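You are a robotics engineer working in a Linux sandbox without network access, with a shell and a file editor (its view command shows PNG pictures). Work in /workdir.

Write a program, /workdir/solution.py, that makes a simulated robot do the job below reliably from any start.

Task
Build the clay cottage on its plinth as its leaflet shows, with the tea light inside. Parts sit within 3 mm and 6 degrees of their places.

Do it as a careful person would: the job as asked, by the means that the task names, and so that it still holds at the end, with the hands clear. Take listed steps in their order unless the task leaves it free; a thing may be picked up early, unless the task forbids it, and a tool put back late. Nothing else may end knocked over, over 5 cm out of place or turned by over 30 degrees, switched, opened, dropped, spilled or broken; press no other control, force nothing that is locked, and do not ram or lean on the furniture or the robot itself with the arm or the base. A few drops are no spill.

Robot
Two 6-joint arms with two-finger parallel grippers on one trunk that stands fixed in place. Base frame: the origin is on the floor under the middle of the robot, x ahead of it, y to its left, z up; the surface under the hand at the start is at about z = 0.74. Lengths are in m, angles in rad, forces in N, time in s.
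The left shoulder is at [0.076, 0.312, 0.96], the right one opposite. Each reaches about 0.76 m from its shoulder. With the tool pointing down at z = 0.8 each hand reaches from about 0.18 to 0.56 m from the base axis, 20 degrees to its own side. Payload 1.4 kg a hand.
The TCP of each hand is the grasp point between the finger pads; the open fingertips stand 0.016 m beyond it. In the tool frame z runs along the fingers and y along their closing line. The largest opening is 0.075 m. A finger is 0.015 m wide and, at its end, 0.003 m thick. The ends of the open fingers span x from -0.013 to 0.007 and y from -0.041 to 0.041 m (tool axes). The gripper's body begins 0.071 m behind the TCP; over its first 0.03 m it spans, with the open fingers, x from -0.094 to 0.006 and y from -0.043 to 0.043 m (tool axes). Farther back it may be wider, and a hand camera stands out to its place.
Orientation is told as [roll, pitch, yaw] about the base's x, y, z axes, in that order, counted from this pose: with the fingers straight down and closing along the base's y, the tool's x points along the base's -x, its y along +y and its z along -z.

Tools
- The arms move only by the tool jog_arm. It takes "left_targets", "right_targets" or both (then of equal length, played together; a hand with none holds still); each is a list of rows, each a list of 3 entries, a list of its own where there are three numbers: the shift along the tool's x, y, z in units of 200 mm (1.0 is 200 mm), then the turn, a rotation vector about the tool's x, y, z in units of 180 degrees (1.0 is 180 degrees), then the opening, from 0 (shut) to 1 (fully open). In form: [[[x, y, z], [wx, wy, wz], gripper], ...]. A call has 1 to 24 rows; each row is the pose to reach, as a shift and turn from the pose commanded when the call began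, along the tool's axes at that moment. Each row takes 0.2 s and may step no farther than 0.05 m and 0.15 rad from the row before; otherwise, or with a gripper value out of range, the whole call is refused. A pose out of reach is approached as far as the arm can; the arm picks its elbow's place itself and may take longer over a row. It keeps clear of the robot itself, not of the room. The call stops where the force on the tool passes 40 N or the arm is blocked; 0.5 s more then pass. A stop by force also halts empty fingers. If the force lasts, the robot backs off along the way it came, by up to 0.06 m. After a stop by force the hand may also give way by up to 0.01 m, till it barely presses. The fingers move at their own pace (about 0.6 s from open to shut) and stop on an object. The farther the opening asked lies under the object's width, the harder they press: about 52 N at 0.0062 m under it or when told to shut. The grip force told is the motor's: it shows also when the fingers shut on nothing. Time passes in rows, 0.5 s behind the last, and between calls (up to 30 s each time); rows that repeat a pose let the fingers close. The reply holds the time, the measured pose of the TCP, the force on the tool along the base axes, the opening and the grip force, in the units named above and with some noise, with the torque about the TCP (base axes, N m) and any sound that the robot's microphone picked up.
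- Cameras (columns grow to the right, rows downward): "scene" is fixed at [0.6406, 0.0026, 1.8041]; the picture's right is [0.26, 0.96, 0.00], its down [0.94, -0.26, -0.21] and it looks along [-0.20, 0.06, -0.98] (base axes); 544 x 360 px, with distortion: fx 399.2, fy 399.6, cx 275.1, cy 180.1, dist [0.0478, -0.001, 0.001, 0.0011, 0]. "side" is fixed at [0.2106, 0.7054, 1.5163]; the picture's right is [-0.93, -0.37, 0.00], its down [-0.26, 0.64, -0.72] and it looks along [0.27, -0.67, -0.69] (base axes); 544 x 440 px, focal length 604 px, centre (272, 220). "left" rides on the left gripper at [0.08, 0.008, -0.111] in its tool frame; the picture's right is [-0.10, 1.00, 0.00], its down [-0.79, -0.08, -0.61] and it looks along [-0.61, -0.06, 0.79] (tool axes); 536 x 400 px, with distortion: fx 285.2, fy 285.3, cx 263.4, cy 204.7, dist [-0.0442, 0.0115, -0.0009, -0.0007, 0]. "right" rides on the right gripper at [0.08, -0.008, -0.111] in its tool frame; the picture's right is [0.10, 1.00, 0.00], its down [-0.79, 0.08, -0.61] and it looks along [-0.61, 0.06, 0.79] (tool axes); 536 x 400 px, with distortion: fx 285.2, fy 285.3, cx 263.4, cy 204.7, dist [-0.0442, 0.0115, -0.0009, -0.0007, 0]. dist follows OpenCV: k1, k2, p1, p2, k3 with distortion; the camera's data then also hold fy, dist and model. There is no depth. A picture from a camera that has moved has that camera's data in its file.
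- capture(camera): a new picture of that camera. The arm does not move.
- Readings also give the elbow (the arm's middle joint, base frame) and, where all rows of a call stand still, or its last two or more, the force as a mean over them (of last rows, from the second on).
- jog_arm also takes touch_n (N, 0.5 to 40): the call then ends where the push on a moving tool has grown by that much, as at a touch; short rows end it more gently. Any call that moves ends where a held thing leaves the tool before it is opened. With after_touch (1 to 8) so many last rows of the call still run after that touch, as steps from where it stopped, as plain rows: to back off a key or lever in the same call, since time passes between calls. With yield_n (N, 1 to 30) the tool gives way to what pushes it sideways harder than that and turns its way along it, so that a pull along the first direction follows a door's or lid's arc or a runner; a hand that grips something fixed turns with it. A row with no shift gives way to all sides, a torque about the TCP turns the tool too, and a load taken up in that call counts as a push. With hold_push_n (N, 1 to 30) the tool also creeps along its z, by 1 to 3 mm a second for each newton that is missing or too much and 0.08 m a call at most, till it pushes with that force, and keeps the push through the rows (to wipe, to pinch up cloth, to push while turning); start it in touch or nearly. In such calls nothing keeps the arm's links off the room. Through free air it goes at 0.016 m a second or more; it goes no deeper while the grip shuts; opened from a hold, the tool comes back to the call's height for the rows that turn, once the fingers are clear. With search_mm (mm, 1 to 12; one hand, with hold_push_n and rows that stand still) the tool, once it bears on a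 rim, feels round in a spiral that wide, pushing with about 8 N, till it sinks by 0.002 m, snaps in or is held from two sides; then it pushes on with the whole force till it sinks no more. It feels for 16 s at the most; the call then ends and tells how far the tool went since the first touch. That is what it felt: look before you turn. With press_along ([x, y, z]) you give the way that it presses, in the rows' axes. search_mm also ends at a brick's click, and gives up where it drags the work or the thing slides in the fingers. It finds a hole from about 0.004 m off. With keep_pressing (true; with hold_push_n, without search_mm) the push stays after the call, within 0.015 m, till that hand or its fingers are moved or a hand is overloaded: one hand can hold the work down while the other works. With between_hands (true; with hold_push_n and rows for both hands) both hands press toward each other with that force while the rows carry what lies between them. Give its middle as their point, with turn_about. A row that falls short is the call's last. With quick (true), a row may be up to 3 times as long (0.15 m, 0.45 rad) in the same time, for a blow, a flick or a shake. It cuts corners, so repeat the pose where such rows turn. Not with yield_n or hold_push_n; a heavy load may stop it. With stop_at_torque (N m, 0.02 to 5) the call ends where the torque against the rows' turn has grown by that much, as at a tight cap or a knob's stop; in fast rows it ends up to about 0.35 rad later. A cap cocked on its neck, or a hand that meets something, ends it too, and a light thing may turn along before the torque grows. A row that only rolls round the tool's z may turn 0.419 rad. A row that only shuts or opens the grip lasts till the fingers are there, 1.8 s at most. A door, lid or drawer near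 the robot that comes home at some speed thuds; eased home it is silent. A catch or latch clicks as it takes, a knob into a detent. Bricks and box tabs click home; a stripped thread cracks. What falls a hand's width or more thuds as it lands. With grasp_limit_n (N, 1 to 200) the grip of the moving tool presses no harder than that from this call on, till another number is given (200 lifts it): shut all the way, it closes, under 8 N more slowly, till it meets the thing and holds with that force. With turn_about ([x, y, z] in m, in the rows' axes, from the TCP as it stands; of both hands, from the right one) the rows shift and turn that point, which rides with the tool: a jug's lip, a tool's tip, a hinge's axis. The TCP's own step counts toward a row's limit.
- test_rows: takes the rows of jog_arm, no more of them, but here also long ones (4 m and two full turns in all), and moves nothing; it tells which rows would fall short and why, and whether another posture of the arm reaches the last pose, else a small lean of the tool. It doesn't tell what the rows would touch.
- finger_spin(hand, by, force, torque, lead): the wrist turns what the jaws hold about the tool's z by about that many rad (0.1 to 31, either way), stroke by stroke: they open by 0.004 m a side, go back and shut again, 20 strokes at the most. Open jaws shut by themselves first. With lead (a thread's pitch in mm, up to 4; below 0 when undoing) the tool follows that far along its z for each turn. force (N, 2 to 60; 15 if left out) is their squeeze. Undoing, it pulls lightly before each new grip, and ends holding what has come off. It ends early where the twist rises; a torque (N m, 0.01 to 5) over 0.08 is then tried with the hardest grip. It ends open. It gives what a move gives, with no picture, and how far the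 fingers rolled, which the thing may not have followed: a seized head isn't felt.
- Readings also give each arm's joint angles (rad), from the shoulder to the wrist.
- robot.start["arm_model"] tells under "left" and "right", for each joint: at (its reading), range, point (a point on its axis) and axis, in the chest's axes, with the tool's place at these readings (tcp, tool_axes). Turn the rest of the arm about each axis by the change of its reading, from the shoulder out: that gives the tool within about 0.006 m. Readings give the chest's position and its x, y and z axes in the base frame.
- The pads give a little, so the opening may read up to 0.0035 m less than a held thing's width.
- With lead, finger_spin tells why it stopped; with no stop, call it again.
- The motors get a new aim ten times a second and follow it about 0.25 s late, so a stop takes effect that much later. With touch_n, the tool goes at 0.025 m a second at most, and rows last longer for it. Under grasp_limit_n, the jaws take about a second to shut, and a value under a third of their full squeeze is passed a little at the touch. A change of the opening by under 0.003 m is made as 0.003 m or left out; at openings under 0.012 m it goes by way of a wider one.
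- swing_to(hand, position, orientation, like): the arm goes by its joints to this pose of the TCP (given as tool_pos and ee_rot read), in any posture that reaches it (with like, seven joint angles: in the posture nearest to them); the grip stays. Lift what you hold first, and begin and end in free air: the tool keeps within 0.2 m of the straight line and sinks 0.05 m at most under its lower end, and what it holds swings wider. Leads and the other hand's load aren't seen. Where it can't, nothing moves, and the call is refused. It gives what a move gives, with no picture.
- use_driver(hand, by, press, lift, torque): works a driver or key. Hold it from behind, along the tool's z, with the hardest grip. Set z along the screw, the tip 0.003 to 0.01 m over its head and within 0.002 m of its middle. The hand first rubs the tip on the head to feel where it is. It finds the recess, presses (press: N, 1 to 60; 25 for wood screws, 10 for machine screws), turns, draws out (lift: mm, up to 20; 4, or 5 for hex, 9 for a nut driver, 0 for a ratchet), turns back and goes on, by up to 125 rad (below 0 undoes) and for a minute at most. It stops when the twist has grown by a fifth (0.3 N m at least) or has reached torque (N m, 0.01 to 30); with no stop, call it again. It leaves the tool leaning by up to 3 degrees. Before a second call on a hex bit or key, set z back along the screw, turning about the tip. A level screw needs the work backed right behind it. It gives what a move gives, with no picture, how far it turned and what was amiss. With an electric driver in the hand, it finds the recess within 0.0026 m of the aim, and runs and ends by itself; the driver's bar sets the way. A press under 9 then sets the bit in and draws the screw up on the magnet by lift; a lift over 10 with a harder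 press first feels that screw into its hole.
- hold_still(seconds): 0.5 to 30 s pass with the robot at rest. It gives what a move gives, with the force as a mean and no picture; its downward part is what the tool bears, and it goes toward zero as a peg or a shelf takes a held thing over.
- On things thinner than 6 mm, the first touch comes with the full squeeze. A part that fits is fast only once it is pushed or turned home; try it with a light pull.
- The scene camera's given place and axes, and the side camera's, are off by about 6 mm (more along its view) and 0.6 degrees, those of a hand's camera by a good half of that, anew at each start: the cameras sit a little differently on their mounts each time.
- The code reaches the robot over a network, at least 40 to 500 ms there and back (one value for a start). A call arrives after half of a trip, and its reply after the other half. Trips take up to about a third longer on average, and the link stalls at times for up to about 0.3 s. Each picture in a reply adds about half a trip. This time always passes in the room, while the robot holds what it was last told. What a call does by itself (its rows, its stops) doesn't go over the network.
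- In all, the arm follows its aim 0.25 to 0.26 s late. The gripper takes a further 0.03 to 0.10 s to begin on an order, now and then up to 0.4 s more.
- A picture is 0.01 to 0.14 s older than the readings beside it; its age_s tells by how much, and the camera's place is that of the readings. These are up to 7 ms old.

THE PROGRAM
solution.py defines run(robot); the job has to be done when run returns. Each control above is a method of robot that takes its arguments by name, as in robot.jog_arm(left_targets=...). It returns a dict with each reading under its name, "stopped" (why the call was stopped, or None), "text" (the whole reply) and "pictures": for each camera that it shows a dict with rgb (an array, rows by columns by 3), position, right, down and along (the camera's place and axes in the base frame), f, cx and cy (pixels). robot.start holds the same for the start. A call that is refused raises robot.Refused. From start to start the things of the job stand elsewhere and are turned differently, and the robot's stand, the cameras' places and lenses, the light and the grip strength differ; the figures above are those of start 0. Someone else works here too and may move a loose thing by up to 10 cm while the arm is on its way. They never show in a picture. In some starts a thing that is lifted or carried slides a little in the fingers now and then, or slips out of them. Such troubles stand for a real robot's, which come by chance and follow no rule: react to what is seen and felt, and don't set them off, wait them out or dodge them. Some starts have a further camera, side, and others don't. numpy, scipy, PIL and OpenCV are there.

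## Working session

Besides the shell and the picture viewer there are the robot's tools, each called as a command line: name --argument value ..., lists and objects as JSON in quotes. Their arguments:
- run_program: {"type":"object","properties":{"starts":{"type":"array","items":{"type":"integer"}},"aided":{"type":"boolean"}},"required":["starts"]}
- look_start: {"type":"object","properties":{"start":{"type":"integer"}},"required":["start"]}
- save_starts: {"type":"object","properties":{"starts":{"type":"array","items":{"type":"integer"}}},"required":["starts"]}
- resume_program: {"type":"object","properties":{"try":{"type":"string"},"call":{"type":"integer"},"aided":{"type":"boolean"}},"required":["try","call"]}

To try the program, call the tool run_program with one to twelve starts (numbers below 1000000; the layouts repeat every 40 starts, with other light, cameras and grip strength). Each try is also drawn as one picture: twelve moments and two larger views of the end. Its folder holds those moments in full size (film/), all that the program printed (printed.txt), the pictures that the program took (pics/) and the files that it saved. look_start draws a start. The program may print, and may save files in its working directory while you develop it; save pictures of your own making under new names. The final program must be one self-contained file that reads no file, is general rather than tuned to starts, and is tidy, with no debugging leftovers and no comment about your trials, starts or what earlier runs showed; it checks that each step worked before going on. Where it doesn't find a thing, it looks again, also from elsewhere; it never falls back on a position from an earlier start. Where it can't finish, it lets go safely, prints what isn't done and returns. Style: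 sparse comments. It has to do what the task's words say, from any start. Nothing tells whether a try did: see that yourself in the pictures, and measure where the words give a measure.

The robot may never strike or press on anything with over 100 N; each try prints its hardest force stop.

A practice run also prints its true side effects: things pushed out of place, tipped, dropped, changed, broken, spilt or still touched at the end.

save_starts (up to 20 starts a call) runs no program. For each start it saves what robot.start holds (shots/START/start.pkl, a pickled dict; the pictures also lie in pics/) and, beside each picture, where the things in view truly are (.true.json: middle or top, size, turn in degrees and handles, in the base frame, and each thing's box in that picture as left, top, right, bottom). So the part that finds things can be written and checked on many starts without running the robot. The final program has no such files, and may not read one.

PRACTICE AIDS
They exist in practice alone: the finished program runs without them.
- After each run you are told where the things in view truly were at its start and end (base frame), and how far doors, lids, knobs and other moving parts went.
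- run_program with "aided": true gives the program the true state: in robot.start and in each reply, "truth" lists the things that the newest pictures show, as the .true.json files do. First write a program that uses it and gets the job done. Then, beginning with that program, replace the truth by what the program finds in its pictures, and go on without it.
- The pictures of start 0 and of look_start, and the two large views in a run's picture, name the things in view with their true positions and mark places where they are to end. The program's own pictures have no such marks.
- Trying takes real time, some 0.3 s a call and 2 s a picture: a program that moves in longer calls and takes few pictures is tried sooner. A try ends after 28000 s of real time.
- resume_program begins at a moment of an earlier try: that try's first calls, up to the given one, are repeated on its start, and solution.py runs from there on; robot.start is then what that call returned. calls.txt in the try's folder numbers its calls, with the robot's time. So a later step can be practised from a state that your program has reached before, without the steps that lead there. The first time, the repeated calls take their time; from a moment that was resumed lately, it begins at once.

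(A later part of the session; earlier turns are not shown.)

```bash
cd /workdir && sed -n 268,378p src/i_job.py
```

```text
        for height in STROKE, 0.022:
            hand.lower(raised(thing.T @ take, height))
            self.see(hand, thing)

    def grasp(self, part, plan, gap=TAKE_GAP):
        hand = plan.hand
        self.approach(hand, part, plan.take, plan.width + gap)
        for _ in range(3):
            hand.lower(part.T @ plan.take, 0.008)
            self.world.look(hand, [part])
            if (error := norm(log(inv(part.T @ plan.take) @ hand.T)[:3])) < 0.002:
                break
        if error > 0.006:
            raise Trouble(f'the {hand.side} hand does not get round the {part.kind}')
        hand.set_grip(0)
        if not -0.005 < hand.opening - plan.width < 0.003:
            self.release(hand, plan.width, part)
            raise Trouble(f'the fingers missed the {part.kind}')

    def release(self, hand, width, part):
        """Takes the strain off, opens as wide as there is room for, and leaves upwards."""
        crowd = Crowd([body for body in self.world.bodies() if body is not part and body.model.mats[0] not in (LAWN, WOOD)], 0)
        gaps = [gap for gap in (0.012, 0.016, 0.022) if part is not self.plinth
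                and crowd.room([block for h in (0, 0.02) for block in hand_shape(raised(hand.T, h), width + gap)]) > 0.003]
        hand.set_grip(width + max(gaps, default=LEAVE_GAP))
        hand.withdraw()

    def handle_for(self, thing, by):
        """How to hold a thing to slide it so: the plinth by its grooves while they are free, else by a part that stands in it."""
        move, options = moved(thing.T, by) @ inv(thing.T), []
        bare = thing is self.plinth and len(self.riders(thing)) < 2
        for handle in [thing] if bare else [part for part in self.riders(thing) if thing is not self.plinth or part.kind in PLATES]:
            stand = self.stand(handle, gap=0.006 if bare else TAKE_GAP)
            total = stand.costs() + stand.costs(move) + stand.base_costs[:, None] + (0 if bare else 15 * norm(handle.local[:2, 3]) + (handle.kind in ROUND))
            h, g, k = np.unravel_index(total.argmin(), total.shape)
            options.append((Plan(total[h, g, k], self.hands[h], stand.widths[g], stand.turns[k] @ stand.G[g], None, None), handle, stand.gap))
        return min((option for option in options if np.isfinite(option[0].cost)), key=lambda option: option[0].cost, default=None)

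    def drag(self, hand, thing, by):
        """Moves a held thing over the table in short steps, each with the force that it has shown to need."""
        start, in_hand, weights = thing.T, inv(hand.T) @ thing.T, np.array([1, 1, 0, 0, 0, 0.08])
        length, done, force = norm(by * weights), 0, 2.5
        for _ in range(12 + int(length / 0.01)):
            share = min(done + 0.012 / length, 1)
            aim = moved(start, by * share)
            hand.follow([hand.pressing(aim @ inv(in_hand), aim[:3, 3], force * by[:3] / length - (0, 0, 1.5))], 0.008)
            felt = difference(hand.T @ in_hand, start) * LEVEL
            thing.put(None, moved(start, felt), spread((3, 3, 0.5), (0.1, 0.1, 3)))
            done = (felt * weights) @ (by * weights) / length ** 2
            if (1 - done) * length < 0.005:
                return
            force = np.clip(force + 120 * (share - done) * length, 0, 10)

    def slide(self, thing, by):
        """Drags the plinth or a board over the table. Returns whether a grasp allowed it."""
        if not (hold := self.handle_for(thing, by)):
            return False
        plan, handle, gap = hold
        self.world.other(plan.hand).park()
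        self.grasp(handle, plan, gap)
        before = thing.T
        try:
            self.drag(plan.hand, thing, by)
        finally:
            self.dragged[thing] += difference(thing.T, before) * LEVEL
            self.release(plan.hand, plan.width, handle)
        felt = thing.T
        self.locate(thing)
        self.dragged[thing] += difference(thing.T, felt) * LEVEL
        return True

    def fingertip_ways(self, part, shift):
        """The ways to draw a part along without tipping it, with the shut fingertips pressed on its top."""
        corners = app(part.T, part.model.verts[part.model.solids[0]])
        middle, along, upper = corners.mean(0), shift / norm(shift), corners[corners[:, 2] > corners[:, 2].mean()]
        others, itself = self.world.crowd([part]), Crowd([part], 0)
        for point in (upper + (middle - upper) * (0.3, 0.3, 0))[::1 + len(upper) // 10]:
            if itself.distances(np.array([point + 0.7 * (point[2] - TABLE) * along - (0, 0, 0.002)])) > 0:
                continue
            for hand, pitch, swerve in itertools.product(self.hands, (52, 42, 25, 0, -25), (0, -1, 1)):
                yaw, tip = np.arctan2(*(point - shoulder(hand.s))[1::-1]) + swerve, spot(6 * np.sign(pitch), 0, 14.3)
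                way = np.array([tool_pose(point + share * shift, yaw, pitch * DEG) @ inv(tip) for share in (0, 0.5, 1)])
                cost = strain(hand, way, STROKE).max() + 20 * norm(np.cross(point - middle, along))
                if np.isfinite(cost) and itself.room(hand_shape(raised(way[0], 0.003), 0)) > 0.002:
                    if min(others.room([block for T in way for block in hand_shape(T, 0)]), hand.trunk_room(solve_joints(hand.s, way), 0)) > 0.005:
                        yield cost, hand, inv(part.T) @ way

    def fetch(self, part):
        """Draws a part that no grasp suits to where one does, or at least into better reach. Returns whether it could."""
        options = []
        for angle, length in itertools.product(range(0, 360, 30), (0.05, 0.09)):
            shift = rz(angle * DEG) @ (length, 0, 0)
            there = shifted(part.T, shift)
            if self.clear_for(part, there, 0.012) and self.clear_for(part, between(part.T, there, 0.5), 0.004):
                if way := min(self.fingertip_ways(part, shift), key=cheapness, default=None):
                    reach = norm(there[:2, 3] - shoulder(way[1].s)[:2])
                    options.append((way[0] + min(self.stand(part, there).costs().min(), 5 + 20 * abs(reach - 0.4)), *way[1:], shift))
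        if not options:
            return False
        _, hand, way, shift = min(options, key=cheapness)
        self.world.other(hand).park()
        self.approach(hand, part, way[0], 0)
        hand.go(raised(part.T @ way[0], 0.006))
        hand.follow([hand.pressing(T, T[:3, 3], k / 2 * shift / norm(shift) - (0, 0, 2.5)) for k, T in enumerate(part.T @ way)], 0.005)
        part.put(None, shifted(part.T, (hand.T - part.T @ way[0])[:3, 3] * (1, 1, 0)), spread((8, 8, 0.5), (0.1, 0.1, 10)))
        hand.withdraw()
        self.locate(part)
        return True

    def station(self, part, plan):
        """Sets the other hand to watch the part's foot where it is to go, clear of the arm that carries it."""
```

```bash
cd /workdir && cat src/d_world.py src/f_scene.py
```

```text
# ---------------------------------------------------------------- what is known, and how well

def spread(shift, angle):
    """Six standard deviations from millimetres and degrees, each one number or three."""
    return np.r_[np.ones(3) * shift * MM, np.ones(3) * angle * DEG]


class Filter:
    """The joint covariance of all errors. Each owner folds corrections into its own values."""

    def __init__(self):
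        self.P = np.zeros((0, 0))
        self.owners = []

    def allot(self, owner, sd):
        first = len(self.P)
        self.P = np.pad(self.P, (0, len(sd)))
        self.P[first:, first:] = np.diag(np.square(sd))
        self.owners.append(owner)
        return slice(first, len(self.P))

    def fade(self, at, keep, sd):
        self.P[at] *= np.reshape(keep, (-1, 1))
        self.P[:, at] *= keep
        self.P[at, at] += np.diag(np.square(sd))

    def update(self, D, information, pull):
        PD = self.P @ D.T
        gain = PD @ np.linalg.inv(np.eye(len(D)) + information @ D @ PD)
        self.P -= gain @ information @ PD.T
        self.P = (self.P + self.P.T) / 2
        step = gain @ pull
        for owner in self.owners:
            owner.correct(step[owner.at])

    def state(self):
        return self.P.copy(), [dict(vars(owner)) for owner in self.owners]

    def restore(self, state):
        self.P = state[0].copy()
        for owner, values in zip(self.owners, state[1]):
            vars(owner).update(values)


class Frame:
    """A camera or a body, placed relative to what carries it."""

    def __init__(self, filter, name, model=None):
        self.filter, self.name, self.model = filter, name, model
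        self.kind = name.rstrip(' 12')
        self.parent = self.local = self.last_seen = self.cloth = None
        self.at = filter.allot(self, np.zeros(6))

    @property
    def known(self):
        return self.local is not None and (self.parent is None or self.parent.known)

    @property
    def T(self):
        return self.local if self.parent is None else self.parent.T @ self.local

    @property
    def root(self):
        return self.parent.root if isinstance(self.parent, Frame) else self

    def jacobian(self):
        J = np.zeros((6, len(self.filter.P))) if self.parent is None else self.parent.jacobian()
        J[:, self.at] += adjoint(self.T)
        return J

    def correct(self, step):
        if self.local is not None:
            self.local = self.local @ exp(step)

    def put(self, parent, local, sd):
        self.parent, self.local = parent, local
        self.filter.fade(self.at, 0, np.zeros(6))
        self.loosen(sd)

    def lose(self):
        self.last_seen = self.T[:3, 3] if self.known else self.last_seen
        self.parent = self.local = None

    def hand_to(self, parent, sd):
        self.put(parent, self.T if parent is None else inv(parent.T) @ self.T, sd)

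    def loosen(self, sd):
        """Adds doubt along the frame's own axes, or along those of the tool that holds it.

        A held crown can roll any way, whereas a plate stays flat on the pads."""
        A = np.diag(sd)
        if self.model and isinstance(self.parent, Tool):
            flat = (1, 0.5, 1, 0.3, 1, 0.3) if self.kind in PLATES else 1
            A = adjoint(inv(self.local)) * (np.r_[sd[:3], [sd[3:].max()] * 3] if self.kind in TREES else sd * flat)
        if self.kind in ROUND:
            A[5] = 0
        self.filter.P[self.at, self.at] += A @ A.T

    def seen_at(self, T, camera, sd):
        D = adjoint(inv(self.T)) @ (self.jacobian() - camera.jacobian())
        self.filter.update(D, np.diag(sd ** -2), log(inv(self.T) @ T) / sd ** 2)


class Tool:
    """Where a hand truly is: each joint's reading plus a learnt error and a wandering slack."""

    # Per joint: offset, two terms of the angle, sag under load, play under load, play by direction, slack.
    PRIOR = np.array([[28, 16, 18, 45, 35, 45], [20, 25, 20, 20, 15, 10], [15, 15, 15, 10, 10, 5], [0, 2, 3, 10, 10, 5],
                      [0, 0, 0, 5, 4, 5], [3, 1, 1, 2, 2, 2], [2, 2, 2.5, 3, 3, 3]]) * 1e-3
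    USUAL = np.array([0.2, 0.6, 1.4, 1.1, 1.57, 0])
    USUAL_LOAD = np.array([0, 9.0, 6.0, 0, 0, 0])
    known = True

    def __init__(self, filter, s, reading):
        self.filter, self.s = filter, s
        self.at = filter.allot(self, self.PRIOR.ravel())
        self.reading, self.direction = reading, np.zeros(6)
        self.forget()

    def forget(self):
        self.errors, self.untried = np.zeros_like(self.PRIOR), True
        self.filter.fade(self.at, 0, self.PRIOR.ravel())
        self.read(self.reading)

    def terms(self, q, direction):
        load = gravity_torques(self.s, links(self.s, q))
        return np.array([np.ones(6), np.sin(q - self.USUAL), 1 - np.cos(q - self.USUAL), load - self.USUAL_LOAD,
                         np.tanh(load / 0.05), direction, np.ones(6)])

    def read(self, reading):
        travel = reading - self.reading
        keep = np.exp(-np.abs(travel) / 0.15 - norm(travel) / 0.6 - 0.02)
        self.errors = np.r_[self.errors[:-1], self.errors[-1:] * keep]
        self.filter.fade(slice(self.at.stop - 6, self.at.stop), keep, self.PRIOR[-1] * np.sqrt(1 - keep ** 2))
        self.direction = np.clip(self.direction + travel / 0.005, -1, 1)
        self.reading, self.basis = reading, self.terms(reading, self.direction)
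        self.correct(0 * self.PRIOR.ravel())

    def correct(self, step):
        self.errors = self.errors + step.reshape(-1, 6)
        self.q = self.reading + (self.errors * self.basis).sum(0)
        *self.joints, self.T = links(self.s, self.q)

    def jacobian(self):
        axes = np.array([F[:3, :3] @ axis for F, axis in zip(self.joints, joint_axes(self.s))])
        screws = np.c_[np.cross([F[:3, 3] for F in self.joints], axes), axes].T
        J = np.zeros((6, len(self.filter.P)))
        J[:, self.at] = (screws[:, None] * self.basis).reshape(6, -1)
        return J

    def loosen(self, times=3):
        self.filter.fade(slice(self.at.stop - 6, self.at.stop), 1, times * self.PRIOR[-1])

    def solve(self, T):
        """True joint angles for poses, and how far their readings would stay from any limit and from full stretch."""
        q = solve_joints(self.s, T)
        read = q - self.errors[0] - self.errors[1] * np.sin(q - self.USUAL) - self.errors[2] * (1 - np.cos(q - self.USUAL))
        bend = np.minimum(q, read)[..., 2] - CRANK
        stretch = np.minimum(bend - 0.24, UPPER[3] - read[..., 3] + 0.5 * (bend - 0.6))
        return q, np.min([np.minimum(read - LOWER, UPPER - read).min(-1), stretch, np.sin(read[..., 4]) - 0.3], 0)

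    def readings_for(self, postures):
        """What the joints will read as they truly pass through these postures."""
        errors, last, direction, readings = self.errors.copy(), self.q, self.direction, []
        for q in postures:
            errors[-1] *= np.exp(-np.abs(q - last) / 0.15 - norm(q - last) / 0.6)
            direction, last = np.clip(direction + (q - last) / 0.005, -1, 1), q
            readings.append(q - (errors * self.terms(q - self.q + self.reading, direction)).sum(0))
        return np.array(readings)


# ---------------------------------------------------------------- the table

STILL, NUDGED, SHOVED = spread(0.03, 0.03), spread(2, 2.5), spread(7, 9)
ON_BOARD, ON_PLINTH = spread((0.8, 0.5, 0.3), (1, 0.4, 0.7)), spread((0.35, 0.35, 0.2), (0.6, 0.3, 0.5))
PLANTED, IN_FINGERS = spread(0.25, 3), spread((0.12, 0.05, 0.12), (0.08, 0.15, 0.08))
PUSHED, SLIPPED = spread((0.8, 0.2, 0.8), (0.5, 3, 0.5)), spread((4, 0.5, 5), (1, 12, 1))


def camera_pose(picture):
    u, _, v = np.linalg.svd(np.c_[picture['right'], picture['down'], picture['along']])
    return pose(picture['position'], u @ v)


class World:
    """The things on the table, the hands and the cameras."""

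    def __init__(self, robot):
        self.robot, self.filter = robot, Filter()
        self.rng = np.random.default_rng(0)
        self.things = {name: Frame(self.filter, name, MODELS[name.rstrip(' 12')]) for name in ['plinth', *STORE, *PARTS]}
        self.plinth = self.things['plinth']
        for board, slots in STORE.items():
            for name, local in slots.items():
                self[name].put(self[board], local, ON_BOARD)
        self.hands = [Hand(self, side) for side in SIGN]
        self.overhead = Frame(self.filter, 'scene')
        self.top, self.leaflets, self.clutter = None, [], []

    def __getitem__(self, name):
        return self.things[name]

    def other(self, hand):
        return self.hands[hand is self.hands[0]]

    def bodies(self):
        return [body for body in (*self.things.values(), *self.leaflets, *self.clutter, Block(TRUNK, np.eye(4))) if body.known]

    def crowd(self, ignore=(), extra=()):
        return Crowd([body for body in (*self.bodies(), *extra) if body not in ignore])

    def view(self, hand=None):
        camera = hand.camera if hand else self.overhead
        picture = self.robot.capture(camera=camera.name)['pictures'][camera.name]
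        screens = [Block(STAND, np.eye(4))]
        for h in self.hands:
            if h is hand:
                h.tool.read(solve_joints(h.s, camera_pose(picture) @ inv(camera_mount(h.s))))
            screens += [h.body] if h is hand else h.shape()
        return View(camera, picture, [*self.things.values(), *self.leaflets], screens)

    def socket(self, part):
        """The pose that the nearest place on its board or on the plinth gives a part."""
        places = PLACES[part.kind] if part.parent is self.plinth else [STORE[part.parent.name][part.name]]
        if part.kind == 'chimney' and part.parent is self['ridge'].parent is self.plinth:
            places = [self['ridge'].local @ ON_RIDGE]
        gaps = [inv(part.local) @ place @ S for place in places for S in symmetry(part.kind)]
        gap = min(gaps, key=lambda gap: norm(log(gap) * (1, 1, 1, 0.03, 0.03, 0.03)))
        return part.local @ gap @ pose(R=rz(-heading(gap) * (part.kind in ROUND)))

    def seat(self, part, tilt=np.eye(4)):
        """Takes a part to stand in its nearest place, within the play that it has there."""
        play = ON_BOARD if part.parent is not self.plinth else PLANTED if part.kind in TREES else ON_PLINTH
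        part.put(part.parent, self.socket(part) @ tilt, play)

    def strays(self, thing):
        """The ways in which a thing may have moved, from the likeliest on, each with the proof that it needs."""
        def loosen(sd):
            return functools.partial(thing.loosen, sd)

        def lean(angle):
            return functools.partial(self.seat, thing, spot(0, 0, 4) @ pose(R=rx(angle * DEG)) @ spot(0, 0, -4))

        if isinstance(thing.parent, Tool):
            return [(0.9, loosen(PUSHED)), (1.8, loosen(SLIPPED))]
        if thing.parent is None:
            upright = np.abs(thing.T[2, :3])
            return [(proof, loosen(sd * np.r_[1.1 - upright, 0.05 + upright / 2])) for proof, sd in [(0.5, NUDGED), (1, SHOVED)]]
        most = 5.7 if thing.parent is self.plinth else 8.5
        leans = [(0.7, lean(angle)) for angle in (-most, most) if thing.kind in PLATES]
        free = [(1.2, loosen(NUDGED)), (2, loosen(SHOVED))] if thing.parent is self.plinth else []
        return [(0.2, lean(0)), *leans, *free]

    def look(self, hand=None, focus=()):
        """Takes a picture and fits all that should show in it. Only what is held or in focus may have moved."""
        view, things = self.view(hand), [thing for thing in self.things.values() if thing.known]
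        held = [h.held for h in self.hands if h.held]
        for thing in things:
            thing.loosen(IN_FINGERS if thing in held else STILL)
        suspects = []
        if hand:
            far_off = [(1, functools.partial(self.regain, view))] if hand.tool.untried and self.plinth.known else []
            suspects.append(([thing for thing in things if thing not in held], far_off + [(1, hand.tool.loosen)]))
        for thing in filter({*focus, *held}.__contains__, things):
            suspects.append(([thing] + [part for part in things if part.parent is thing], self.strays(thing)))
        view.explain(things, suspects)
        return view

    def regain(self, view):
        """Finds the plinth by its colour, wherever it shows, which corrects an arm that is far from where it reads."""
        attitudes = [rz(angle * DEG) @ self.plinth.T[:3, :3] for angle in range(-15, 16, 5)]
        view.refresh()
        score, T = view.search([(self.plinth.model, np.eye(4))], attitudes, view.hidden, lambda point: TABLE)
        if score > 0.3:
            self.plinth.seen_at(T, view.camera, spread((4, 4, 30), (10, 10, 4)))

    def face(self, view, roof):
        """Tells a roof's eaves from its top by the dormer's blue window. Returns whether that showed."""
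        window = np.array([(7.8 - 0.56 * z, y, 15.3 + z) for y in (-3, 0, 3) for z in (-1.5, 0, 1)]) * MM
        for half_turns in 0, 1:
            T = roof.T @ spot(0, 0, 0, 180 * half_turns)
            if np.mean(view.likeness(view.lens.pick(view.flat, view.lens.pixel(app(inv(view.camera.T) @ T, window))), BLUE, 1.5) > 0.4) > 0.5:
                if half_turns:
                    roof.put(None, T, NUDGED * (1, 1, 0.2, 0.1, 0.1, 1))
                    view.match([roof])
                return True
        return False

    def floor(self, point):
        """The height of whatever a loose part would lie on there."""
        for thing in self.things.values():
            if thing.known and thing.name not in PARTS and np.all(np.abs(app(inv(thing.T), point)[:2]) < thing.model.verts.max(0)[:2]):
                return thing.T[2, 3]
        return TABLE

    def unseen(self, view, see_through=()):
        """The pixels that lie off the table, or are taken by what is known."""
        view.refresh()
        taken = np.isin(view.item, [k for k, body in enumerate(view.shown) if body not in see_through])
        return (cv2.dilate(np.uint8(taken), np.ones((5, 5))) > 0) | (cv2.dilate(np.uint8(view.over(self.top)), np.ones((7, 7))) == 0)

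    def survey(self):
        """Starts afresh, and learns from above where the table ends and what stands on it, the large things first."""
        self.leaflets = []
        self.overhead.put(None, camera_pose(self.robot.start['pictures']['scene']), spread((4, 4, 8), 0.45))
        for hand in self.hands:
            hand.tool.forget()
        for thing in self.things.values():
            if thing.parent is None:
                thing.local = None
        view = self.view()
        self.top = view.table_top()
        for name in 'plinth', *STORE:
            self.spot(view, self[name])
        self.leaflets = list(view.leaflets(self.unseen(view)))
        view.bodies += self.leaflets
        self.clutter = view.clutter(self.unseen(view), 0.075)
        view.bodies += self.clutter
        for name in 'tea light', 'roof 1', 'roof 2':
            self.spot(view, self[name])
        self.clutter += view.clutter(self.unseen(view), 0.03)
        return view

    def unclutter(self, thing):
        """Forgets the clutter that has turned out to be this thing."""
        self.clutter = [block for block in self.clutter if norm((app(block.T, block.model.middle) - thing.T[:3, 3])[:2]) > thing.model.radius]

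    def spot(self, view, thing):
        """Searches a picture for a thing that is missing and stands upright."""
        if thing.known:
            return True
        stored = {self[name]: local for name, local in STORE.get(thing.name, {}).items() if self[name].parent is thing}
        group = [(thing.model, np.eye(4))] + [(part.model, local) for part, local in stored.items()]
        attitudes = [rz(angle * DEG) for angle in np.arange(0, 360, 360 if thing.kind in ROUND else 7.5)]
        floors = [self[name] for name in ('plinth', *STORE) if thing.name in PARTS and thing.last_seen is not None]
        score, T = view.search(group, attitudes, self.unseen(view, floors), self.floor)
        if score < 0.42:
            return False
        thing.put(None, T, spread((60, 60, 0.7), (0.15, 0.15, 20)))
        thing.seen_at(T, view.camera, spread((4, 4, 30), (10, 10, 4)))
        view.match([thing, *stored])
        return True
```

```bash
cd /workdir && cat src/e_view.py
```

```text
# ---------------------------------------------------------------- seeing

# Per material: log(red / green) and log(blue / green) against white, and log brightness against the table top.
PALETTE = np.array([(-0.03, 0.04, -2.5, -0.5), (-0.09, -0.22, -0.3, 0.9), (0, 0, -0.1, 1.2), (0.11, -0.2, -0.2, 1.0),
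                    (0.55, -0.22, -0.6, 0.9), (-0.5, 0.4, -1.2, 0.6), (0.3, -0.26, -1.2, 0.3), (-0.36, -0.29, -1.4, 0.2),
                    (-0.2, -0.6, -0.7, 0.8), (0.03, -0.04, -0.7, 0.6), (0.22, -0.55, -0.3, 1.0), (-0.01, -0.06, -0.4, 1.2), (-0.17, -0.04, -0.7, 0.4)])


class Match:
    """How well a body's model agrees with a picture."""

    def __init__(self, edges=0, worth=0.0, fit=0.0, pixels=0, fill=0.0):
        self.edges, self.worth, self.fit, self.pixels, self.fill = edges, worth, fit, pixels, fill

    @property
    def good(self):
        return self.edges >= 12 and self.fit > 0.55 and (self.fill > 0.4 or self.pixels < 30)

    @property
    def absent(self):
        return self.edges >= 40 and self.pixels > 150 and self.fit + self.fill / 2 < 0.85 and not self.good


def support(found):
    """The length of edges that agree, beyond what chance would give."""
    return sum(match.worth * (match.fit - 0.35) for match in found.values() if match.good)


class Trace:
    """A body's edge samples in a picture. Twists are motions of the body along the camera's axes."""

    def __init__(self, view, body):
        self.view, self.body, self.twist, self.fit = view, body, np.zeros(6), 0.0
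        i, self.normal, *self.sides, self.worth = view.outline(body)
        to_camera = inv(view.camera.T)
        self.X = app(to_camera @ body.T, body.model.points[i])
        self.uv = view.lens.pixel(self.X)
        self.D = adjoint(to_camera) @ (body.jacobian() - view.camera.jacobian())
        self.prior = self.D @ body.filter.P @ self.D.T
        J = self.motion(self.X)
        self.doubt = np.percentile(np.sqrt(((J @ self.prior) * J).sum(1).clip(0)), 90) if len(i) else 0
        self.reach = np.ceil(np.clip(3 * self.doubt + 1.5, 3, 45))

    def edges(self):
        offset, weight = self.view.crossings(self.uv, self.normal, self.reach, *self.sides)
        if self.body not in self.view.screens:
            weight = weight * ~self.view.lens.pick(self.view.hidden, self.uv[:, None] + offset[..., None] * self.normal[:, None])
        return offset, weight

    def motion(self, X):
        """How far, in pixels, a twist moves the samples along their normals."""
        along = self.normal * self.view.lens.f
        g = np.c_[along / X[:, 2:], -(along * X[:, :2]).sum(1) / X[:, 2] ** 2]
        return np.c_[g, np.cross(X, g)]

    def expected(self):
        return ((self.view.lens.pixel(app(exp(self.twist), self.X)) - self.uv) * self.normal).sum(1)

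    def votes(self, shifts, width):
        step = 1 + len(self.uv) // 200
        offset, weight, normal, worth = (values[::step] for values in (*self.edges, self.normal, self.worth))
        return (weight * np.exp(-0.5 * ((offset - (shifts @ normal.T)[..., None]) / width) ** 2)).max(2) @ worth * step

    def equations(self, width, expected=None):
        """The information and the pull of the edges that lie about where they are expected."""
        (offset, weight), now = self.edges, self.expected()
        odds = weight * np.exp(-0.5 * ((offset - (now if expected is None else expected)[:, None]) / width) ** 2)
        odds /= odds.sum(1, keepdims=True) + 0.08
        trust, J = odds.sum(1), self.motion(app(exp(self.twist), self.X))
        weighted = J.T * (trust * self.worth / (0.8 * width) ** 2)
        return weighted @ J, weighted @ ((odds * offset).sum(1) / trust.clip(1e-9) - now + J @ self.twist)

    def softened(self, width, expected=None, coarse=False):
        """The same, allowing for the model's own errors."""
        information, pull = self.equations(width, expected)
        about = adjoint(pose(self.X.mean(0)))
        floor = about @ np.diag(np.square(spread(0.08, 0.08) * (1 + 3 * self.X[:, 2].mean()) * (4 if coarse else 1))) @ about.T
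        soften = np.linalg.inv(np.eye(6) + information @ floor) / (6 if coarse else 1)
        return soften @ information, soften @ pull

    def judge(self, tolerance):
        offset, weight = self.edges
        self.fit = ((weight > 0.15) & (np.abs(offset - self.expected()[:, None]) < tolerance)).any(1) @ self.worth / self.worth.sum()
        if self.twist @ np.linalg.solve(self.prior + 1e-12 * np.eye(6), self.twist) > 45:
            self.fit = min(self.fit, 0.3)


class View:
    """One picture, and the bodies that are expected in it."""

    def __init__(self, camera, picture, bodies, screens):
        self.camera, self.bodies, self.screens = camera, bodies, screens
        self.lens = Lens(picture)
        self.image = picture['rgb'].astype(np.float32)
        self.grid = np.stack(np.meshgrid(np.arange(self.lens.w), np.arange(self.lens.h)), -1).astype(np.float32)
        self.flat = cv2.GaussianBlur(self.lens.sample(self.image, self.grid), (0, 0), 0.7)
        self.found, self.shown, self.drawn = collections.defaultdict(Match), [], []
        self.refresh()
        self.balance()

    def refresh(self):
        """Draws the bodies anew if any of them has moved."""
        shown, to_camera = [b for b in self.bodies + self.screens if b.known], inv(self.camera.T)
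        drawn = [to_camera @ b.T for b in shown]
        if shown == self.shown and np.allclose(drawn, self.drawn, atol=1e-6):
            return
        self.shown, self.drawn = shown, drawn
        self.near, self.item, self.face = draw(self.lens, [(b.model, T) for b, T in zip(self.shown, self.drawn)])
        self.farthest = cv2.erode(self.near, np.ones((3, 3)))
        self.mat = np.full(self.item.shape, -1, np.int8)
        self.shade = np.ones(self.item.shape, np.float32)
        self.areas = np.bincount(self.item.ravel() + 1, minlength=len(shown) + 1)[1:]
        for k in np.flatnonzero(self.areas):
            body, here = shown[k], self.item == k
            self.mat[here] = body.model.mats[self.face[here]]
            self.shade[here] = self.shading(body)[self.face[here]]
        self.hidden = cv2.dilate(np.uint8(self.mat == DARK), np.ones((7, 7))) > 0

    @staticmethod
    def shading(body):
        return (0.7 + 0.3 * body.model.normals @ body.T[2, :3]) * np.where(body.model.sunk, 0.6, 1)

    def ground(self, uv, height):
        rays = self.lens.ray(uv) @ self.camera.T[:3, :3].T
        eye = self.camera.T[:3, 3]
        return eye + rays * ((height - eye[2]) / np.minimum(rays[..., 2:], -1e-6))

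    @staticmethod
    def tones(rgb):
        level = np.log(rgb.clip(0) + 8)
        return np.stack([level[..., 0] - level[..., 1], level[..., 2] - level[..., 1], level.max(-1)], -1)

    def balance(self):
        """Takes the camera's colour cast and exposure from the bare table top."""
        x, y, _ = np.moveaxis(self.ground(self.grid[::4, ::4], TABLE), -1, 0)
        bare = (self.item[::4, ::4] < 0) & (x > 0.2) & (x < 0.8) & (np.abs(y) < 0.42)
        tones = self.tones(self.flat[::4, ::4][bare])
        few = tones[::1 + len(tones) // 400]
        cloth = self.camera.cloth
        if cloth is None:
            cloth = few[np.argmax(np.exp(-0.5 * (norm((few[:, None] - few) * (1, 1, 0.15)) / 0.03) ** 2).sum(1) * (np.abs(few[:, 2] - 4.9) < 0.7))]
        for width in 0.08, 0.06, 0.04, 0.04:
            weight = np.exp(-0.5 * (norm(tones[:, :2] - cloth[:2]) / width) ** 2) * (np.abs(tones[:, 2] - cloth[2]) < 0.5)
            cloth = (weight @ tones + 50 * cloth) / (weight.sum() + 50)
        self.camera.cloth = cloth
        self.neutral = np.float32(cloth - (*PALETTE[CLOTH, :2], 0))

    def balanced(self, rgb):
        """Tones without the cast, which itself fades in the highlights."""
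        return self.tones(rgb) - self.neutral * (1 - ((rgb[..., 1:2] - 200) / 55).clip(0, 1) * np.float32((0.8, 0.8, 0)))

    def likeness(self, rgb, mat, lenient=1.0):
        """From 0 to 1, how much colours look like a material, be it pale with light or deep in shade."""
        tone, proto = self.balanced(rgb), np.float32(PALETTE[mat])
        hue, size = proto[..., :2], norm(proto[..., :2])
        depth = ((tone[..., :2] * hue).sum(-1) / (size ** 2 + 1e-6)).clip(0.65, 1.6)
        miss = norm(tone[..., :2] - depth[..., None] * hue) / (0.04 + 0.13 * size)
        stray = (tone[..., 2] - tone[..., 2].clip(proto[..., 2], proto[..., 3])) / 0.2
        glare = ((rgb.min(-1) - 225) / 20).clip(0, 1) * (size < 0.1) * (proto[..., 3] > 1)
        return np.maximum(np.exp(-0.5 * (miss ** 2 + (stray / lenient ** 2) ** 2) / lenient ** 2), glare)

    def outline(self, body):
        """The body's edge samples that should show, with the side on which its face lies and what lies beyond."""
        k = self.shown.index(body)
        model, T, lens = body.model, self.drawn[k], self.lens
        X = app(T, model.points)
        front = ((model.normals @ T[:3, :3].T)[model.sides] * X[:, None]).sum(2) < 0
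        uv = lens.pixel(X)
        along = lens.pixel(X + model.spacing * model.tangents @ T[:3, :3].T) - uv
        length = norm(along).clip(1e-9)
        normal = np.c_[along[:, 1], -along[:, 0]] / length[:, None] * np.where(front[:, :1], 1, -1)
        face = np.where(front[:, 0], model.sides[:, 0], model.sides[:, 1])
        ok = (front[:, 0] != front[:, 1]) | (front.all(1) & model.sharp)
        ok &= lens.inside(uv, 5) & (X[:, 2] > 0.02) & (length > 0.25 * model.spacing * lens.f[0] / X[:, 2].clip(0.02))
        ok &= lens.pick(self.farthest, uv) < 1 / (X[:, 2] * 0.985).clip(0.01)
        ok &= lens.pick(self.mat, uv + 1.6 * normal) == model.mats[face]
        beyond = lens.pick(self.mat, uv - 1.6 * normal)
        if body in self.screens:
            ok &= (beyond != DARK) & (model.points[:, 2] > -0.05) & (uv[:, 1] < 0.71 * lens.h)
        else:
            ok &= ~lens.pick(self.hidden, uv)
        contrast = np.log(self.shading(body)[face] / lens.pick(self.shade, uv - 1.6 * normal))
        crease = beyond == model.mats[face]
        ok &= ~crease | (np.abs(contrast) > 0.2)
        i = np.flatnonzero(ok)
        return i, normal[i], model.mats[face[i]], beyond[i], contrast[i], np.minimum(length[i] / 6, 1) * np.where(crease[i], 0.6, 1)

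    def crossings(self, uv, normal, reach, mat, beyond, contrast):
        """Along each normal: the offsets of the likeliest edges in the picture, and their weights."""
        steps = np.arange(-reach - 2.5, reach + 2.6, 0.5)
        lines = uv[:, None] + steps[:, None] * normal[:, None]
        profile = np.mean([self.lens.sample(self.image, lines + w * normal[:, None, ::-1] * (1, -1)) for w in (-1.2, 0, 1.2)], 0)
        slope = gaussian_filter1d(profile, 1.3, axis=1, order=1) * 2
        strength = norm(slope)
        peak = np.zeros_like(strength)
        peak[:, 4:-4] = strength[:, 4:-4] * (strength[:, 4:-4] > strength[:, 3:-5]) * (strength[:, 4:-4] >= strength[:, 5:-3])
        j = np.argsort(-peak, 1)[:, :3 + int(reach) // 5].clip(4, len(steps) - 5)
        row = np.arange(len(uv))[:, None]
        a, b, c = strength[row, j - 1], strength[row, j], strength[row, j + 1]
        offset = steps[j] + 0.25 * ((a - c) / np.minimum(a - 2 * b + c, -1e-6)).clip(-2, 2)
        inner, outer = (self.likeness(profile[row, j + o], mat[:, None], 1.7) for o in (4, -4))
        polarity = slope[row, j].sum(2) * np.sign(contrast)[:, None] > 0
        darker = profile[row, j + np.where(contrast > 0, -4, 4)[:, None]].max(2) < 0.6 * profile[row, j + np.where(contrast > 0, 4, -4)[:, None]].max(2)
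        crease = polarity * np.maximum(inner, outer) * np.maximum(np.minimum(inner, outer), 0.7 * darker)
        border = inner * (1.05 - outer / (outer + inner + 1e-3) * 1.6).clip(0.1, 1)
        weight = np.where((mat == beyond)[:, None], crease, border) * ((peak[row, j] - 3) / 8).clip(0, 1)
        return offset, weight

    def align(self, traces, coarse=False):
        """Draws the models onto the picture's edges together. The filter is told of those that agree, which are returned."""
        filter, starts, widths = self.camera.filter, [None] * len(traces), [max(trace.doubt, 0.8) for trace in traces]
        if coarse:
            reach = max(trace.reach for trace in traces)
            shifts, width = np.array(list(itertools.product(np.linspace(-reach, reach, 21), repeat=2))), max(reach / 8, 1.5)
            shift = shifts[np.argmax(sum(trace.votes(shifts, width) for trace in traces) * np.exp(-0.1 * (norm(shifts) / reach) ** 2))]
            starts, widths = [trace.normal @ shift for trace in traces], [1.5 * width] * len(traces)
        D = np.concatenate([trace.D for trace in traces])
        prior, finest = D @ filter.P @ D.T, 1.0 if coarse else 0.7
        for widths in np.geomspace(widths, finest, 9):
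            informations, pulls = zip(*map(Trace.softened, traces, widths, starts))
            twists = prior @ np.linalg.solve(np.eye(len(D)) + block_diag(*informations) @ prior, np.concatenate(pulls))
            for trace, twist in zip(traces, twists.reshape(-1, 6)):
                trace.twist = twist
            starts = [None] * len(traces)
        for trace in traces:
            trace.judge(1.6 if coarse else 1.1)
        agreeing = [trace for trace in traces if trace.fit > (0.4 if coarse else 0.55)]
        if agreeing:
            informations, pulls = zip(*[trace.softened(finest, None, coarse) for trace in agreeing])
            filter.update(np.concatenate([trace.D for trace in agreeing]), block_diag(*informations), np.concatenate(pulls))
        return agreeing

    def fill(self, body):
        """How many pixels the body should cover, and the share of them that have its colours."""
        here = cv2.erode(np.uint8(self.item == self.shown.index(body)), np.ones((3, 3))) > 0
        rows, columns = np.nonzero(here & (~self.hidden | (body in self.screens)) & (self.shade > 0.5))
        if not len(rows):
            return 0, 0.0
        few = np.s_[rows[::1 + len(rows) // 800], columns[::1 + len(rows) // 800]]
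        return len(rows), np.mean(self.likeness(self.flat[few], self.mat[few], 1.5) > 0.25)

    def match(self, bodies):
        """Fits bodies to the picture: coarsely, one group after another, while their places are in doubt, then all at once."""
        before, rounds, drawn, lost = self.camera.filter.state(), collections.Counter(), set(), []
        while True:
            self.refresh()
            traces = [Trace(self, body) for body in bodies if body not in [trace.body for trace in lost] and self.pixels(body)]
            traces = [trace for trace in traces if len(trace.uv) >= 12]
            groups = collections.defaultdict(list)
            for trace in traces:
                if trace.reach > 7 and rounds[trace.body] < 2:
                    groups[trace.body.root].append(trace)
            if not groups:
                break
            group = max(groups.values(), key=lambda group: sum(trace.worth.sum() for trace in group))
            rounds.update(trace.body for trace in group)
            agreeing = self.align(group, coarse=True)
            drawn.update(trace.body for trace in agreeing)
            lost += [] if agreeing else group
        if traces:
            self.align(traces)
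        found = {trace.body: Match(len(trace.uv), trace.worth.sum(), trace.fit, *self.fill(trace.body)) for trace in traces + lost}
        misled = [body for body in drawn if body in found and not found[body].good]
        if misled:
            self.camera.filter.restore(before)
            found.update(self.match([body for body in bodies if body not in misled]))
        return found

    def explain(self, bodies, suspects, enough=0.8):
        """Fits bodies, and tries for each suspect that fits poorly the changes that are given for it, each with the proof that it needs."""
        filter = self.camera.filter
        before = filter.state()
        best, after = self.match(bodies), filter.state()
        for group, changes in suspects:
            kept, bar = before, 0
            for proof, change in changes:
                matches = [best[body] for body in group if body in best]
                worth = sum(match.worth for match in matches)
                if sum(match.edges for match in matches) < 20 or sum(match.worth * match.fit for match in matches) > enough * worth:
                    break
                filter.restore(before)
                change()
                changed, found = filter.state(), self.match(bodies)
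                needed = proof * max(0.12 * worth, 6)
                if support(found) - needed > support(best) - bar:
                    best, after, kept, bar = found, filter.state(), changed, needed
            before = kept
        filter.restore(after)
        self.found.update(best)

    def pixels(self, body):
        return self.areas[self.shown.index(body)] if body in self.shown else 0

    def cloth(self):
        red, blue, _ = np.moveaxis(self.balanced(self.flat), -1, 0)
        return (self.likeness(self.flat, CLOTH, 1.3) > 0.3) & (red < -0.11) & (red < blue - 0.06)

    def table_top(self):
        """The outline of the table, as far as the picture shows it."""
        _, labels, stats, _ = cv2.connectedComponentsWithStats(cv2.morphologyEx(np.uint8(self.cloth()), cv2.MORPH_OPEN, np.ones((3, 3))))
        areas = stats[1:, cv2.CC_STAT_AREA]
        rows, columns = np.nonzero(np.isin(labels, 1 + np.flatnonzero(areas > 0.08 * areas.max())))
        points = self.ground(np.c_[columns, rows], TABLE)[:, :2]
        points = points[norm(points) < 1.3]
        return points[ConvexHull(points).vertices]

    def over(self, outline):
        """The pixels in which the inside of an outline on the table would show."""
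        equations = ConvexHull(outline).equations
        coarse = (self.ground(self.grid[::2, ::2], TABLE)[..., :2] @ equations[:, :2].T + equations[:, 2]).max(-1) < 0
        return cv2.resize(np.uint8(coarse), None, fx=2, fy=2, interpolation=cv2.INTER_NEAREST)[:self.lens.h, :self.lens.w] > 0

    def search(self, group, attitudes, unseen, floor):
        """Tries a group of models in each attitude on each patch of its main colour. Returns the best score and pose."""
        model = group[0][0]
        main, pad = model.mats[0], 300
        mats = {mat for member, _ in group for mat in member.mats}
        like = {mat: self.likeness(self.flat, mat, 1.15 if mat == main else 1.6) for mat in mats}
        patches = cv2.morphologyEx(np.uint8((like[main] > 0.4) & ~unseen), cv2.MORPH_CLOSE, np.ones((3, 3)))
        level = np.log(self.flat.max(-1) + 8)
        like['sunk'] = ((cv2.dilate(level, np.ones((7, 7))) - level) / 0.5).clip(0, 1)
        like['around'] = 0.4 * like[main] + 0.5 * (1 - self.likeness(self.flat, CLOTH, 2)) * (self.item < 0)
        like = {key: np.pad(np.float32(np.where(unseen, 0.3, image)), pad, constant_values=0.3) for key, image in like.items()}
        _, _, stats, centres = cv2.connectedComponentsWithStats(patches)
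        to_camera, best = inv(self.camera.T), (0.0, None)
        for (_, _, width, height, area), centre in zip(stats[1:], centres[1:]):
            ground = floor(self.ground(centre, TABLE + 0.015))
            size = model.radius * self.lens.f[0] / app(to_camera, self.ground(centre, ground))[2]
            if not max(0.2 * size ** 2, 12) < area < 12 * size ** 2:
                continue
            reach = int(min(0.5 * size + 0.5 * max(max(width, height) - 2 * size, 0) + 3, 90))
            for R in attitudes:
                verts = model.verts @ R.T
                lift = ground - verts[:, 2].min()
                middle = pose(R=R) @ pose(model.middle * (1, 1, 0))
                middle[2, 3] = verts[:, 2].mean()
                T = pose(self.ground(centre, lift + middle[2, 3]) - middle[:3, 3], R)
                score, shift = self.correlate([(m, to_camera @ T @ local) for m, local in group], like, pad, reach)
                if score > best[0]:
                    uv = self.lens.pixel(app(to_camera, T[:3, 3]))
                    best = score, pose(self.ground(uv + shift, T[2, 3]), R)
        return best

    def correlate(self, items, like, pad, reach):
        """The best shift of a drawing on the maps of likeness, and its score."""
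        _, item, face = draw(self.lens, items)
        x, y, w, h = cv2.boundingRect(np.uint8(item >= 0))
        if np.sum(item >= 0) < 40:
            return 0.0, None
        rim = int(np.clip(0.06 * max(w, h), 4, 12))
        item, face = (np.pad(image[y:y + h, x:x + w], rim, constant_values=-1) for image in (item, face))
        mat, sunk = np.full(item.shape, -1), np.zeros(item.shape, bool)
        for k, (model, _) in enumerate(items):
            mat[item == k], sunk[item == k] = model.mats[face[item == k]], model.sunk[face[item == k]]
        masks = {'sunk': sunk, **{key: (mat == key) & ~sunk for key in np.unique(mat[mat >= 0])}}
        window = np.s_[y + pad - rim - reach:y + pad + h + rim + reach, x + pad - rim - reach:x + pad + w + rim + reach]

        def mean(key, mask):
            return cv2.matchTemplate(like[key][window], np.float32(mask), cv2.TM_CCORR) / max(mask.sum(), 1)

        weights = {key: np.sqrt(mask.sum()) * (0.4 if key == 'sunk' else 1) for key, mask in masks.items() if mask.sum() > 16}
        score = sum(weight * mean(key, masks[key]) for key, weight in weights.items()) / max(sum(weights.values()), 1)
        inner, outer = (cv2.dilate(np.uint8(item >= 0), np.ones((2 * r + 1,) * 2)) for r in (1, rim))
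        _, top, _, at = cv2.minMaxLoc(np.float32(score - mean('around', outer - inner)))
        return top, np.array(at) - reach

    def blobs(self, unseen, width):
        """Patches on the table of at least that width: their outlines, and the shares of white and of dark in them."""
        size = 2 * int(width / 2 * self.lens.f[0] / (self.camera.T[2, 3] - TABLE)) + 1
        other = np.uint8(~self.cloth() & ~unseen)
        other = cv2.morphologyEx(other, cv2.MORPH_CLOSE, np.ones((3, 3)))
        count, labels = cv2.connectedComponents(cv2.morphologyEx(other, cv2.MORPH_OPEN, cv2.getStructuringElement(cv2.MORPH_ELLIPSE, (size, size))))
        for k in range(1, count):
            rows, columns = np.nonzero(labels == k)
            points = np.float32(self.ground(np.c_[columns, rows], TABLE)[:, :2] / MM)
            outline = cv2.approxPolyDP(cv2.convexHull(points), 3, True)[:, 0]
            if len(outline) > 2:
                yield outline, *(np.mean(self.likeness(self.flat[rows, columns], mat, 1.5) > 0.4) for mat in (WHITE, DARK))

    def leaflets(self, unseen):
        """Wedges for the leaflets, which lean back from a foot that faces the robot."""
        cloth = self.cloth()
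        for outline, white, _ in self.blobs(unseen, 0.07):
            if white < 0.45 or cv2.contourArea(outline) < 6000:
                continue
            sides = np.roll(outline, -1, 0) - outline
            k = np.argmax(-sides[:, 1] * (sides[:, 1] / norm(sides)) ** 4)
            T = spot(*outline[k], TABLE / MM, np.arctan2(sides[k, 0], -sides[k, 1]) / DEG)
            x, y, _ = app(inv(T), np.c_[outline * MM, np.full(len(outline), TABLE)]).T / MM
            ends = np.array([y[x < 60].min(), y[x < 60].max()])
            beyond = self.lens.pixel(app(inv(self.camera.T) @ T, np.array([(10, ends[0] - 25, 0), (10, ends[1] + 25, 0)]) * MM))
            hidden = ~(self.lens.inside(beyond, 0) & self.lens.pick(cloth, beyond))
            ends += np.array([-1, 1]) * (10 + hidden * max(420 - np.ptp(ends), 0))
            yield Block(Model().plate([(0, 0), (200, 0), (146, 265), (140, 265)], np.ptp(ends), WHITE).done(100, 25), T @ spot(0, ends.mean(), 0))

    def clutter(self, unseen, width):
        """Blocks for whatever else stands on the table; dark and white things are taken for tall ones."""
        return [Block(Model().prism(outline, 0, 75 if max(white, dark) > 0.4 else 35, CLOTH).done(100, 20), pose((0, 0, TABLE)))
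                for outline, white, dark in self.blobs(unseen, width)]
```

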